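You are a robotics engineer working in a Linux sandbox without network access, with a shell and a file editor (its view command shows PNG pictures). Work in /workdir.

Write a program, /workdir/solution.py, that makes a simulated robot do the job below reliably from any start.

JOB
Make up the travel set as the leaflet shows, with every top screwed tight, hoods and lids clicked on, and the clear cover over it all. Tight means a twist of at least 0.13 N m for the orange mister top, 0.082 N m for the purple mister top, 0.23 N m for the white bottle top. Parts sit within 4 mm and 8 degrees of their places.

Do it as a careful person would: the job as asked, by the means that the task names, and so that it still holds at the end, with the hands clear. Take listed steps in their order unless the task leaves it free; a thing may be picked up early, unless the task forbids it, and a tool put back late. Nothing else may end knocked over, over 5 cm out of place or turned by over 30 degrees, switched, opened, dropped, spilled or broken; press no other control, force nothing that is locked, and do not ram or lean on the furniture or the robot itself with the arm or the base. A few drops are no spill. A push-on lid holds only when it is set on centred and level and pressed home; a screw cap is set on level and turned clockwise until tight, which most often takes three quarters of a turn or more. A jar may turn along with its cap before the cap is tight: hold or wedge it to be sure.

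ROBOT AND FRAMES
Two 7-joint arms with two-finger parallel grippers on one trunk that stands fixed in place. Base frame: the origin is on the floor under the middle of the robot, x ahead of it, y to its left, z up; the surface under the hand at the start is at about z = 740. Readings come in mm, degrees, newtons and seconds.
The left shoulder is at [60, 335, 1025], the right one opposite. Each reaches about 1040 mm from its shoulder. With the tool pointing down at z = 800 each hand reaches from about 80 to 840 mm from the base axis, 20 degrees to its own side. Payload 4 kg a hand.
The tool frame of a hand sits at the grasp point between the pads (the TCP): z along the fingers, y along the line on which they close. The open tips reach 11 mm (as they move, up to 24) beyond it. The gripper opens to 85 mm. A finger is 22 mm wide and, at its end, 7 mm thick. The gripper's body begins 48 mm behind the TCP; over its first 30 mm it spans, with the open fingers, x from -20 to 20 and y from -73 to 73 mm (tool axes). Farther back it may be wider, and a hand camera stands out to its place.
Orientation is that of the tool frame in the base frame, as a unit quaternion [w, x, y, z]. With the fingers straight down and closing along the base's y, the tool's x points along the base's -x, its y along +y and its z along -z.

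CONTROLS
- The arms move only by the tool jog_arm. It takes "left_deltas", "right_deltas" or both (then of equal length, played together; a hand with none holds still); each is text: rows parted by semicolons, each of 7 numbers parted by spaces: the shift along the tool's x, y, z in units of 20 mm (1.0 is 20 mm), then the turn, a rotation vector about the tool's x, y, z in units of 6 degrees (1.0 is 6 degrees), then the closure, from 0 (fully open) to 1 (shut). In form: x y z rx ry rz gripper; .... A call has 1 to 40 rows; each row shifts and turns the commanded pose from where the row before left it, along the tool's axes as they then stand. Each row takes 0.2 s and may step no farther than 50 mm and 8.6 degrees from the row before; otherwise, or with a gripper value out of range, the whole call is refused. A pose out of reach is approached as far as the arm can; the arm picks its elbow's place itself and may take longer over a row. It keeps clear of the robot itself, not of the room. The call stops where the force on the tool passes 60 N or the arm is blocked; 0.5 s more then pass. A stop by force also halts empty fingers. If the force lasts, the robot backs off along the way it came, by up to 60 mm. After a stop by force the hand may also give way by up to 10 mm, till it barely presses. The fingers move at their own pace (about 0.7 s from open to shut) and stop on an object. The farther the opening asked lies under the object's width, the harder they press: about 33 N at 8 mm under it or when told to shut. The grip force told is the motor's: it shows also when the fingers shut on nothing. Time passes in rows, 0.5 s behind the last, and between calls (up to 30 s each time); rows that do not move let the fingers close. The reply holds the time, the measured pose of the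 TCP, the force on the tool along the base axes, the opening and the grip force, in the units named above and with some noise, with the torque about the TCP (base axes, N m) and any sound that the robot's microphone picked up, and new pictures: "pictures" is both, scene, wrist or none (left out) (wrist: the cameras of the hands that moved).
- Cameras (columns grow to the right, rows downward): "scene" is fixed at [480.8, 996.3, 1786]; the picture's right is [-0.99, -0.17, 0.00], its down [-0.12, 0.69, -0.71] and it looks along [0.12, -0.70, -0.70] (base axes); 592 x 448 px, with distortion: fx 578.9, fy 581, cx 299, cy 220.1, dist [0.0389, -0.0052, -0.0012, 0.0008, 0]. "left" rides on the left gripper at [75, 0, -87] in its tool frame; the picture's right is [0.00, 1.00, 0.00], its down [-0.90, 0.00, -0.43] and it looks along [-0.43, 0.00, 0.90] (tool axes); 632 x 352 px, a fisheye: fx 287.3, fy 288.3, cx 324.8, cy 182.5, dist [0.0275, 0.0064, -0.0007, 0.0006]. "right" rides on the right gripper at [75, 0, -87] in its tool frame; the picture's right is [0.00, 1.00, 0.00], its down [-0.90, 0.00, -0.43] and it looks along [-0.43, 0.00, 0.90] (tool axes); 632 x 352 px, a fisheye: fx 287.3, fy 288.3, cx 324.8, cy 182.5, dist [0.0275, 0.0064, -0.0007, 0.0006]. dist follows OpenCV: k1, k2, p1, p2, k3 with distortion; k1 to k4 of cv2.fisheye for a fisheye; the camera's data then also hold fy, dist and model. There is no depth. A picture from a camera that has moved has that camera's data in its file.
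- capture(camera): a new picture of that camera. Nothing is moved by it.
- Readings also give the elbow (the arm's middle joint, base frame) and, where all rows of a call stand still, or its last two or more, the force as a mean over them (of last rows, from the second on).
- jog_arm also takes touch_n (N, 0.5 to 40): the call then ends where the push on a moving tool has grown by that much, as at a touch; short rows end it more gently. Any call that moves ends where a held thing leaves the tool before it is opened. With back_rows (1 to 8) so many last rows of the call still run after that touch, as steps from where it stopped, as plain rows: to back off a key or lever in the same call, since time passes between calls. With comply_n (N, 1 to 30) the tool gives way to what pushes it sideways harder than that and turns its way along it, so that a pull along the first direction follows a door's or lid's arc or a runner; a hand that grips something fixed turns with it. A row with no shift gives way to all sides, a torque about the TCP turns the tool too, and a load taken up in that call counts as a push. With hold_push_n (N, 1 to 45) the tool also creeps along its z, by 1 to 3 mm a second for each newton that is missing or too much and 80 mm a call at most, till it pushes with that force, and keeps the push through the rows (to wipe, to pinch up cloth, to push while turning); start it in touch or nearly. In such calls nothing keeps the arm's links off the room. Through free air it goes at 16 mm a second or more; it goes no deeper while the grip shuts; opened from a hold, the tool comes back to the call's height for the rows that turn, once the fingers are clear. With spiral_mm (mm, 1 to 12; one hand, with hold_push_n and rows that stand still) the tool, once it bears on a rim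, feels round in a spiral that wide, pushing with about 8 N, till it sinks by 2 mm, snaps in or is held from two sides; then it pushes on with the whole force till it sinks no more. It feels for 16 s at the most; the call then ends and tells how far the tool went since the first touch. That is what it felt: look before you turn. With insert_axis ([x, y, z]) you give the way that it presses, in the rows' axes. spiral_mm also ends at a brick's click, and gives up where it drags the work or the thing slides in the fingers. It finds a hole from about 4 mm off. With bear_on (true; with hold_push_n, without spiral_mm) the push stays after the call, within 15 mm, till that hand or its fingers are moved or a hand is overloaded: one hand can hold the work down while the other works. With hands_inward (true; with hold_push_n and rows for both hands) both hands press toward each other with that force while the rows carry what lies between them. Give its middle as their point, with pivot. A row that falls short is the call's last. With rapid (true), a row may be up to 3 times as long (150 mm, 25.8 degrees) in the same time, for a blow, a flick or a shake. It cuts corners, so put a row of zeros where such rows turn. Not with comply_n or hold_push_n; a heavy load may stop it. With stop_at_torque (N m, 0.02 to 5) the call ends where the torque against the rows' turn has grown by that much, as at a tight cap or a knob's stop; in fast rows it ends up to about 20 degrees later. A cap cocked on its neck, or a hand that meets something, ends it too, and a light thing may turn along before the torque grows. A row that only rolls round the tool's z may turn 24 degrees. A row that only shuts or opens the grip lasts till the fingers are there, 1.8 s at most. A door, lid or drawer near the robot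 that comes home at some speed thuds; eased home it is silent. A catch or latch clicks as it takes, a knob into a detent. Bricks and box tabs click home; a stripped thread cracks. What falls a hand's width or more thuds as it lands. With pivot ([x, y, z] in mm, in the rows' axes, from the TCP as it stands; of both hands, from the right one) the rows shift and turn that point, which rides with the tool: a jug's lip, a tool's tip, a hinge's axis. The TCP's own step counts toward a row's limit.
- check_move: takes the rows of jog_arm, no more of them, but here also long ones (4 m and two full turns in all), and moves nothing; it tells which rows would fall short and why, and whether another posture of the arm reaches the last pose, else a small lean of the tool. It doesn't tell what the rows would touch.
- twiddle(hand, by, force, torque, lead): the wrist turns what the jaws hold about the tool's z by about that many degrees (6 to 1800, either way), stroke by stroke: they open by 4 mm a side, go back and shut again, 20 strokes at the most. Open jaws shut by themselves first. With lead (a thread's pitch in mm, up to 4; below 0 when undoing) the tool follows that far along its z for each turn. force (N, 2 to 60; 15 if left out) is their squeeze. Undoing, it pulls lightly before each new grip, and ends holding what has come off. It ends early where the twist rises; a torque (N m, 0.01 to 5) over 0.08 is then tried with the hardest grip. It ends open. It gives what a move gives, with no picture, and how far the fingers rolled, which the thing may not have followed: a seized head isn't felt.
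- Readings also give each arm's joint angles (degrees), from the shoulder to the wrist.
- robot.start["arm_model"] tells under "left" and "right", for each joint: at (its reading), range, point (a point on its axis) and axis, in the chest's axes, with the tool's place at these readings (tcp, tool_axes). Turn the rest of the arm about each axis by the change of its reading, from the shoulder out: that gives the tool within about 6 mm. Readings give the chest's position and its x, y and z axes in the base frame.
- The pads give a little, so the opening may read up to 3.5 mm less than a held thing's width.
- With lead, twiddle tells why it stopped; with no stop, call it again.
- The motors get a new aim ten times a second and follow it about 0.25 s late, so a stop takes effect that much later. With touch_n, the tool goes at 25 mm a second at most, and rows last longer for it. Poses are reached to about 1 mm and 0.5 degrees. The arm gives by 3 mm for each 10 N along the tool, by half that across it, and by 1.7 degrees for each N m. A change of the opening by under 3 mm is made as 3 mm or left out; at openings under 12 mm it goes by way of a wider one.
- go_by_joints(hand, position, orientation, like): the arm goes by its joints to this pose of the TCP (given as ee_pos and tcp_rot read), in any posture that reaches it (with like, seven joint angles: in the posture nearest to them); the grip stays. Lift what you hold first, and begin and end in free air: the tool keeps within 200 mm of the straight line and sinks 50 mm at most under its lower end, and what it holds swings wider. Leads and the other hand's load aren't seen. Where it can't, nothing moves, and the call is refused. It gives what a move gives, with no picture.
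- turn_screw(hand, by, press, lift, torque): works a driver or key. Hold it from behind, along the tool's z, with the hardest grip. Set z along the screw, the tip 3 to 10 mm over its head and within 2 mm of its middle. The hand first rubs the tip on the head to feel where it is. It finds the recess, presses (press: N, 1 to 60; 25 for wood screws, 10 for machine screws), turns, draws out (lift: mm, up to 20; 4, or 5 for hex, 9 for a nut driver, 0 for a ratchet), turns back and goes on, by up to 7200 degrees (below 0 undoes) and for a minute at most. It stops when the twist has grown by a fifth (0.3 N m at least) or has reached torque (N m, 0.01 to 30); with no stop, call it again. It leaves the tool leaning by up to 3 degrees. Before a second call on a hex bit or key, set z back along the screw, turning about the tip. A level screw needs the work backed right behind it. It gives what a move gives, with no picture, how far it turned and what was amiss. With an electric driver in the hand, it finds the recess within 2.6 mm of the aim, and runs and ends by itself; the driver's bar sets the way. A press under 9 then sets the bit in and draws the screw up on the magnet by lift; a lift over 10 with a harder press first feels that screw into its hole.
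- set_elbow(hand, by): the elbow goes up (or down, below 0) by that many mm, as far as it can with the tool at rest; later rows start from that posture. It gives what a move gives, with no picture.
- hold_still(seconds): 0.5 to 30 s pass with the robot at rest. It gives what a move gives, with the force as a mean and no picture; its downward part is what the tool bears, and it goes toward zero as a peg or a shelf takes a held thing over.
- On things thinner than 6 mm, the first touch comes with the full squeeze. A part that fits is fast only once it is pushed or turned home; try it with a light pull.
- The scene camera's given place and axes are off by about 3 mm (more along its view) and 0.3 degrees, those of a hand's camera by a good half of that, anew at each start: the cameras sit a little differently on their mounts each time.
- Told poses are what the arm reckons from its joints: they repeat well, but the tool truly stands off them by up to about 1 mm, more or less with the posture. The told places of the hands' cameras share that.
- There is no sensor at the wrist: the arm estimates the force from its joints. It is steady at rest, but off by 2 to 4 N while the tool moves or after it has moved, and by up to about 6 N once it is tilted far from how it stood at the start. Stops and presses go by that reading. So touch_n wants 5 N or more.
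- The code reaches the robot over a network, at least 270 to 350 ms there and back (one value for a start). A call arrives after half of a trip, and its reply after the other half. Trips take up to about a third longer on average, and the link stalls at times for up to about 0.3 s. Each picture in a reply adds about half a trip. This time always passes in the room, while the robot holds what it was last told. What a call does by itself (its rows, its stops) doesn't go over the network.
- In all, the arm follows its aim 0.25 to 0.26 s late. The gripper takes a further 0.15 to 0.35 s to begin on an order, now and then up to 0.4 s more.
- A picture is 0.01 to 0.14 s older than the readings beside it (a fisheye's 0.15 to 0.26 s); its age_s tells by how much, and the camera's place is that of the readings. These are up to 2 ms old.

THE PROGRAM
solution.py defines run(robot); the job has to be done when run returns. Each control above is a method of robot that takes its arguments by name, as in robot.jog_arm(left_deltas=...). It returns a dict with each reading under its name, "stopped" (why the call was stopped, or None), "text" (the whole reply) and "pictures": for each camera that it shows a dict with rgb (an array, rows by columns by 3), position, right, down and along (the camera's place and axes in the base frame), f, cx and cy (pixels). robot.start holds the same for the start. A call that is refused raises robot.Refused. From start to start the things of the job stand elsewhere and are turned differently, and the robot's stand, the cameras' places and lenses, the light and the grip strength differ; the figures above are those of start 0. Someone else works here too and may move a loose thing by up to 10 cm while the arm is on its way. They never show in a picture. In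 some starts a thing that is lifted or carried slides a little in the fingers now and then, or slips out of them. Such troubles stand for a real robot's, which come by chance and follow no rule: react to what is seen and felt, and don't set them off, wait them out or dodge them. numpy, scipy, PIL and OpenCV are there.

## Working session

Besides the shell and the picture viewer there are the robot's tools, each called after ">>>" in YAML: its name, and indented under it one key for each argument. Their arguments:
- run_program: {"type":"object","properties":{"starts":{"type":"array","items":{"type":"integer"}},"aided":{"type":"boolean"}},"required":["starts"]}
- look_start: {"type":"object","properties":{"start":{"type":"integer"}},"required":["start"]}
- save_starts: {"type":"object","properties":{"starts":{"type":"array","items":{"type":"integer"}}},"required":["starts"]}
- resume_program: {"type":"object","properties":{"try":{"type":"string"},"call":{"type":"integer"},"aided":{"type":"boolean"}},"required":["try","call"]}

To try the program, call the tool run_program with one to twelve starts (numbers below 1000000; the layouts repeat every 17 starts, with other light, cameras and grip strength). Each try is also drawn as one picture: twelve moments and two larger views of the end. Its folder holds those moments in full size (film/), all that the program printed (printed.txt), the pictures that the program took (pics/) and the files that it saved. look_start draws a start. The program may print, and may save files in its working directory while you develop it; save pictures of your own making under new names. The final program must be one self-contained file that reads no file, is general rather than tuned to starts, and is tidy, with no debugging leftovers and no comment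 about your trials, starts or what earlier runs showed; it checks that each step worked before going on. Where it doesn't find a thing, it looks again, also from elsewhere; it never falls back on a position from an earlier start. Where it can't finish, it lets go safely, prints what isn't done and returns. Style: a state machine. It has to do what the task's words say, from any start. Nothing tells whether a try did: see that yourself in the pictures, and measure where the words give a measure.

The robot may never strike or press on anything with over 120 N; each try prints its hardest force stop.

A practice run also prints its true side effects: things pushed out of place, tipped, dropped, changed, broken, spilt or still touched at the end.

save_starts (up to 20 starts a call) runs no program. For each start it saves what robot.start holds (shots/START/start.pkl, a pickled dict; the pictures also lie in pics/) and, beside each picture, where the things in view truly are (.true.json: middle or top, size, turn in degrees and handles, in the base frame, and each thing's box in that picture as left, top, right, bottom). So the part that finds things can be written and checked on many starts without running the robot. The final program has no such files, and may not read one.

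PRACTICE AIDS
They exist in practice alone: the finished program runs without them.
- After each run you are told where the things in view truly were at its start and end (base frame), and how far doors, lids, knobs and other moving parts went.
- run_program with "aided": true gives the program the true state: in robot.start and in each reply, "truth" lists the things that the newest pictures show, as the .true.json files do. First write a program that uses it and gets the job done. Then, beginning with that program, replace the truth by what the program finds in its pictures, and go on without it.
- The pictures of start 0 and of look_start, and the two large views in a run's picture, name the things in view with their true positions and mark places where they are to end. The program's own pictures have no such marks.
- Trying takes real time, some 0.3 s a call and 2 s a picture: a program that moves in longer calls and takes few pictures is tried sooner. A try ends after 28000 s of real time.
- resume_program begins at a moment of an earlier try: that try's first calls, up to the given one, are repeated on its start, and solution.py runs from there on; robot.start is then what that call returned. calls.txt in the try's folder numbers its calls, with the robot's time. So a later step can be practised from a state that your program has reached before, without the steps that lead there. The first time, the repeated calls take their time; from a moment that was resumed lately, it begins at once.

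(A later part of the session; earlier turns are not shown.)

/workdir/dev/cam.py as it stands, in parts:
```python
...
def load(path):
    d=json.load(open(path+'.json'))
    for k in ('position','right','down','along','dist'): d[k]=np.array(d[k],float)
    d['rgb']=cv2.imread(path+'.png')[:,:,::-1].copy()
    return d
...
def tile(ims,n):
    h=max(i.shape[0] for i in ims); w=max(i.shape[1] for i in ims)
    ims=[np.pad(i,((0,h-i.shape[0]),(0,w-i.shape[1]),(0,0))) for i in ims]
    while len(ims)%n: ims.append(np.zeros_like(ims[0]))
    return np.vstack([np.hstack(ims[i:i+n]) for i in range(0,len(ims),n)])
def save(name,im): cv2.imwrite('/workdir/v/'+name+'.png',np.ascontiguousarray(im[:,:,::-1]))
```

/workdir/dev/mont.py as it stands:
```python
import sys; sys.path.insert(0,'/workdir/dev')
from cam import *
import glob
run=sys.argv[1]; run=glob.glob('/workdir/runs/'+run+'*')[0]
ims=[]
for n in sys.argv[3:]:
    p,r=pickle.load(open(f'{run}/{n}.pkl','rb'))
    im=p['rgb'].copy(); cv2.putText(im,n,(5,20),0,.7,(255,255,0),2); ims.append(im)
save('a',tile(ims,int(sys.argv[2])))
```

>>> resume_program:
  try: "021_start0"
  call: 523
  aided: true

```text
start 0: the program ran to its end; ended at 876 s after 33 calls; force stops 0; side effects: none; picture: runs/022_start0/film.png
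truly, at the start (base frame, mm): travel case middle [733.0, 34.0, 755.0], turned -96.0 degrees; mister bottle middle [632.0, -172.0, 785.0], turned -102.0 degrees; mister bottle middle [641.0, -237.0, 785.0], turned -86.0 degrees; green squeeze bottle middle [606.0, 38.0, 783.0], turned -95.0 degrees; yellow squeeze bottle middle [536.0, -132.0, 783.0], turned -110.0 degrees; pink squeeze bottle middle [565.0, -18.0, 783.0], turned -95.0 degrees; cream pot middle [584.0, 211.0, 755.0], turned -81.0 degrees; cream pot middle [543.0, 115.0, 755.0], turned -74.0 degrees; travel funnel middle [563.0, 290.0, 767.0], turned -107.0 degrees; dropper middle [725.0, -347.0, 788.0], turned -114.0 degrees; cream spatula middle [746.0, -301.0, 785.0], turned -114.0 degrees; case cover middle [734.0, 432.0, 806.0], turned -3.0 degrees; orange mister top middle [773.0, -242.0, 803.0], turned -114.0 degrees; orange mister hood middle [652.0, -306.0, 752.0], turned -89.0 degrees; purple mister top middle [796.0, -192.0, 803.0], turned -114.0 degrees; purple mister hood middle [581.0, -367.0, 752.0], turned -70.0 degrees
truly, at the end (base frame, mm): travel case middle [726.0, 32.0, 755.0], turned -93.0 degrees; mister bottle middle [763.0, 150.0, 793.0], turned 144.0 degrees; mister bottle middle [759.0, 90.0, 793.0], turned 78.0 degrees; green squeeze bottle middle [606.0, 38.0, 783.0], turned -95.0 degrees; yellow squeeze bottle middle [536.0, -132.0, 783.0], turned -110.0 degrees; pink squeeze bottle middle [565.0, -18.0, 783.0], turned -95.0 degrees; cream pot middle [701.0, 145.0, 773.0], turned -85.0 degrees; cream pot middle [697.0, 81.0, 773.0], turned -70.0 degrees; travel funnel middle [694.0, 13.0, 790.0], turned -137.0 degrees; dropper middle [690.0, -46.0, 790.0],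 turned -89.0 degrees; cream spatula middle [562.0, -98.0, 744.0], turned -118.0 degrees; case cover middle [727.0, 32.0, 827.0], turned -93.0 degrees; orange mister top middle [763.0, 150.0, 809.0], turned 74.0 degrees; orange mister hood middle [763.0, 150.0, 854.0], turned -60.0 degrees; purple mister top middle [759.0, 90.0, 809.0], turned -59.0 degrees; purple mister hood middle [759.0, 90.0, 854.0], turned -41.0 degrees
 104.  25.  68. -27.] dt 5.6 
joints l [ 709.  432. 1011.] err [-0.34 -0.17 -0.58] [-42.  47. -64.  72.  48.  60. -17.] dt 3.3 
move l [724.8 432.5 947.7] err [-0.12  0.52  0.19] rot [ 0.23  0.2  -0.18] F [3.1, -0.7, -1.2] J [-49  47 -55 103 109  19 -77] t 835.5 
move l [724.8 432.5 897.7] err [0.08 1.02 0.79] rot [ 0.28  0.04 -0.03] F [3.2, -0.6, -1.2] J [-50  56 -59 105 124  26 -85] t 837.3 
move l [724.8 432.5 877.7] err [0.18 1.02 0.89] rot [ 0.28  0.04 -0.03] F [3.8, 0.4, 0.2] J [-50  59 -60 105 129  29 -87] t 839.0 
grip 4 840.6 [724.9, 433.5, 878.2] az 176.9 F [3.2, -0.2, -1.4] M [0.09, 0.12, 0.17] open 15.8 32.7 
      truth case cover [734, 433, 806] yaw -3 tilt 0 [740, 872]
move l [ 724.8  432.5 1012.7] err [0.68 0.32 0.59] rot [ 0.18  0.2  -0.08] F [4.1, -0.4, -3.1] J [-51  40 -58  98  78  19 -49] t 843.5 
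 843.5 [725.5, 432.8, 1013.3] az 176.9 F [4.1, -0.4, -3.1] M [-0.14, 0.3, -0.17] open 15.8 33.2 
      truth case cover [735, 432, 941] yaw -3 tilt 0 [875, 1008]
move l [ 663.8  238.8 1012.7] err [-0.65  0.17 -0.61] rot [ 0.61 -0.03 -0.19] F [1.0, 1.0, -3.2] J [-52  64 -91  96  59  38   7] t 846.8 
move l [ 726.5   41.2 1012.7] err [-0.58  0.32 -2.11] rot [0.24 0.03 0.21] F [0.5, -0.5, -3.7] J [  -8   78 -100   32   46   84   64] t 849.4 
      truth travel case [726, 32, 755] yaw -93 tilt 0 [740, 770]; case cover [726, 33, 938] yaw -93 tilt 0 [872, 1005]
settle 4 [-0.03  0.47 -0.61]
      truth travel case [726, 32, 755] yaw -93 tilt 0 [740, 770]; case cover [727, 33, 940] yaw -93 tilt 0 [873, 1007]
move l [727.4  41.4 919. ] err [-0.78  0.37 -1.95] rot [ 0.09  0.21 -0.01] F [-0.4, -0.9, -3.1] J [-12  86 -98  40  48  76  66] t 861.1 
settle 4 [-0.03 -0.53 -0.11]
      truth travel case [726, 32, 755] yaw -93 tilt 0 [740, 770]; case cover [727, 32, 841] yaw -93 tilt 0 [774, 908]
move l [727.4  40.4 891.1] err [-1.08  0.75  8.26] rot [ 0.31  0.09 -0.37] F [-0.2, -1.2, -0.5] J [-12  87 -98  42  50  75  67] t 871.3 stopped in row 12 (left hand): the force on the tool changed by as muc
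      truth travel case [726, 32, 755] yaw -93 tilt 0 [740, 770]; case cover [726, 32, 827] yaw -93 tilt 0 [761, 893]
grip 40 873.5 [726.9, 41.3, 899.5] az 86.8 F [0.0, -1.6, -1.8] M [0.25, -0.29, -0.14] open 40.3 0.0 
move l [726.3  41.2 969.4] err [ 0.6 -0.3  0. ] rot [ 0.11 -0.04  0.11] F [0.1, -0.4, -1.8] J [-10  81 -98  36  46  81  65] t 874.8 
      truth travel case [726, 32, 755] yaw -93 tilt 0 [740, 770]; case cover [727, 32, 827] yaw -93 tilt 0 [761, 893]
```

```bash
cd /workdir; cat $(ls -d runs/* | tail -1)/printed.txt | cut -c1-200 | head -14; python3 dev/mont.py 022 3 cv_pre cv_look cv_grip cv_held cv_over cv_near cv_on cv_done; cp v/a.png v/b.png; python3 dev/mont.py 021 3 pot0_look pot0_aim lid0_look lid0_aim lid0_done fun_look fun_aim dr_look dr_aim sp_look sp_aim sp_on
```

```text
joints r [ 400 -450 1050] err [0.1 0.5 0.3] [-91.  20. -92. 104.  25.  68. -27.] dt 5.6 
joints l [ 709.  432. 1011.] err [-0.34 -0.17 -0.58] [-42.  47. -64.  72.  48.  60. -17.] dt 3.3 
move l [724.8 432.5 947.7] err [-0.12  0.52  0.19] rot [ 0.23  0.2  -0.18] F [3.1, -0.7, -1.2] J [-49  47 -55 103 109  19 -77] t 835.5 
move l [724.8 432.5 897.7] err [0.08 1.02 0.79] rot [ 0.28  0.04 -0.03] F [3.2, -0.6, -1.2] J [-50  56 -59 105 124  26 -85] t 837.3 
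move l [724.8 432.5 877.7] err [0.18 1.02 0.89] rot [ 0.28  0.04 -0.03] F [3.8, 0.4, 0.2] J [-50  59 -60 105 129  29 -87] t 839.0 
grip 4 840.6 [724.9, 433.5, 878.2] az 176.9 F [3.2, -0.2, -1.4] M [0.09, 0.12, 0.17] open 15.8 32.7 
      truth case cover [734, 433, 806] yaw -3 tilt 0 [740, 872]
move l [ 724.8  432.5 1012.7] err [0.68 0.32 0.59] rot [ 0.18  0.2  -0.08] F [4.1, -0.4, -3.1] J [-51  40 -58  98  78  19 -49] t 843.5 
 843.5 [725.5, 432.8, 1013.3] az 176.9 F [4.1, -0.4, -3.1] M [-0.14, 0.3, -0.17] open 15.8 33.2 
      truth case cover [735, 432, 941] yaw -3 tilt 0 [875, 1008]
move l [ 663.8  238.8 1012.7] err [-0.65  0.17 -0.61] rot [ 0.61 -0.03 -0.19] F [1.0, 1.0, -3.2] J [-52  64 -91  96  59  38   7] t 846.8 
move l [ 726.5   41.2 1012.7] err [-0.58  0.32 -2.11] rot [0.24 0.03 0.21] F [0.5, -0.5, -3.7] J [  -8   78 -100   32   46   84   64] t 849.4 
      truth travel case [726, 32, 755] yaw -93 tilt 0 [740, 770]; case cover [726, 33, 938] yaw -93 tilt 0 [872, 1005]
settle 4 [-0.03  0.47 -0.61]
```

View /workdir/v/b.png

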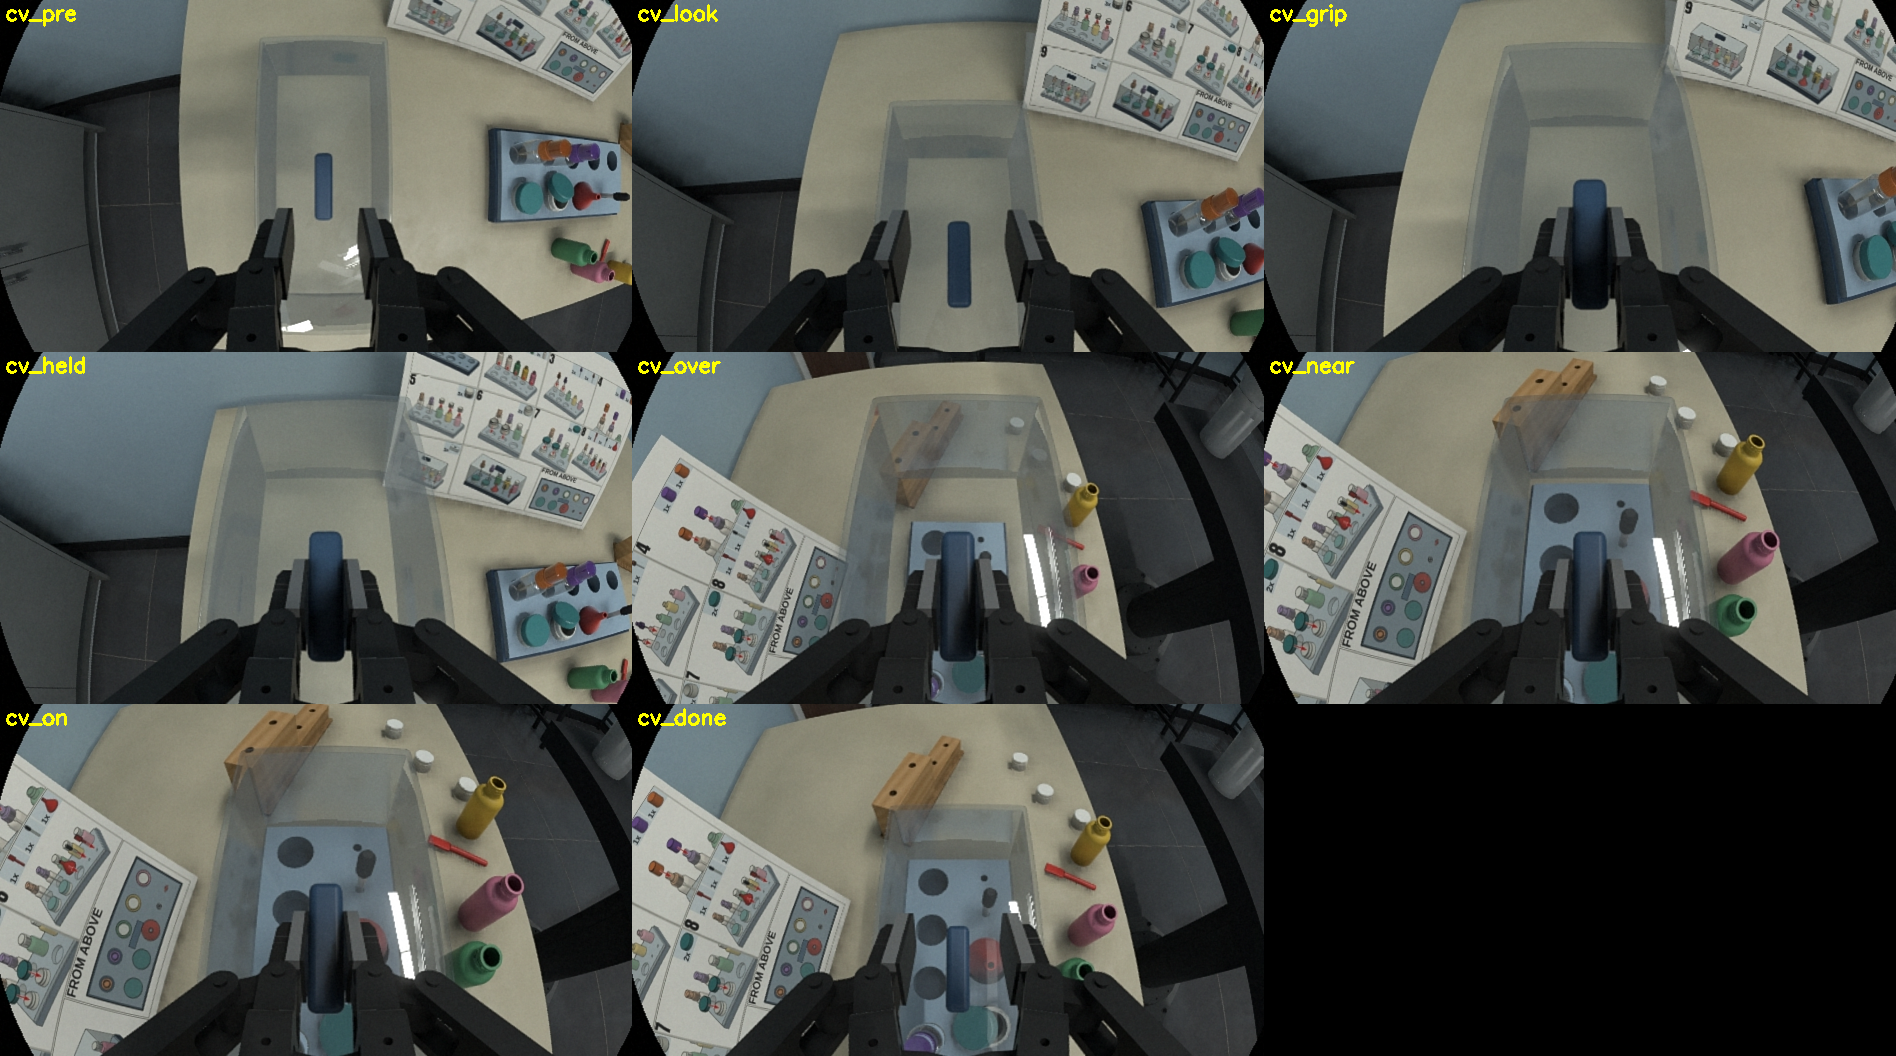

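View /workdir/v/a.png

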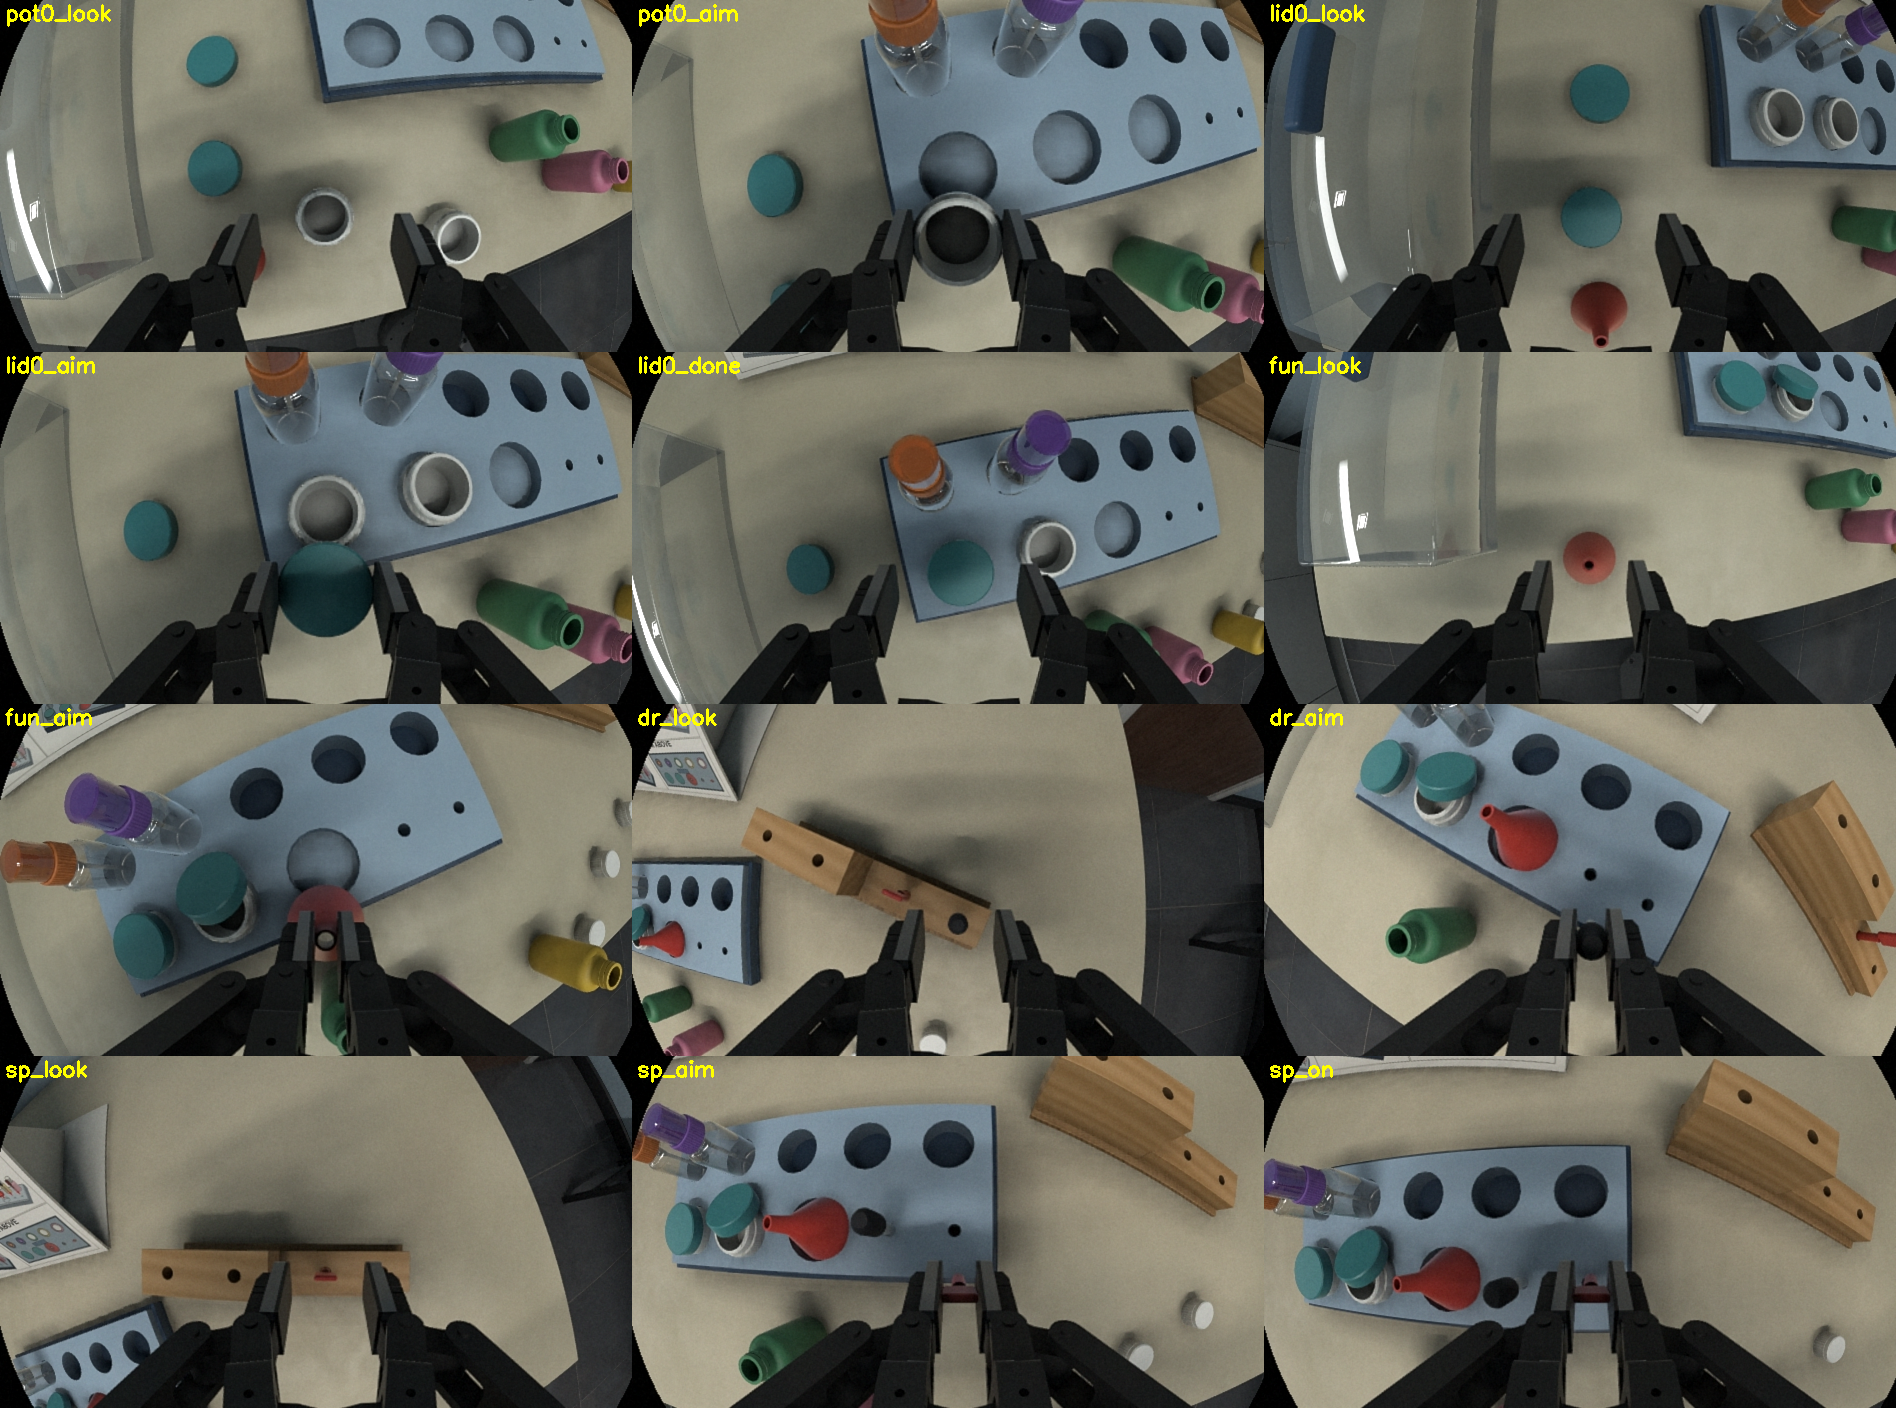

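```bash
cd /workdir; cat > /tmp/t.py <<'E'
import sys; sys.path.insert(0,'dev')
from cam import *
import glob
L=[('017','m0_look',326,238),('017','m0_held',326,238),('017','m1_set',326,238),('020','p_aim',326,200),('020','p_aim',326,238),('020','oh_aim',326,200),('017','o_look',326,238),('021','pot0_aim',326,230),('021','lid0_aim',326,165),('021','fun_aim',326,230),('021','dr_aim',326,225),('021','sp_aim',326,225)]
ims=[]
for run,n,x,y in L:
    p,r=pickle.load(open(glob.glob(f'runs/{run}*/{n}.pkl')[0],'rb'))
    im=p['rgb'][y-50:y+50,x-50:x+50].astype(float); im=(255*(im/255)**.7).astype(np.uint8)
    im=cv2.resize(im,None,fx=4.5,fy=4.5,interpolation=cv2.INTER_CUBIC); cv2.putText(im,n,(5,20),0,.7,(255,255,0),2); ims.append(im)
save('a',tile(ims,4))
E
python3 /tmp/t.py
```

```text
(no output)
```

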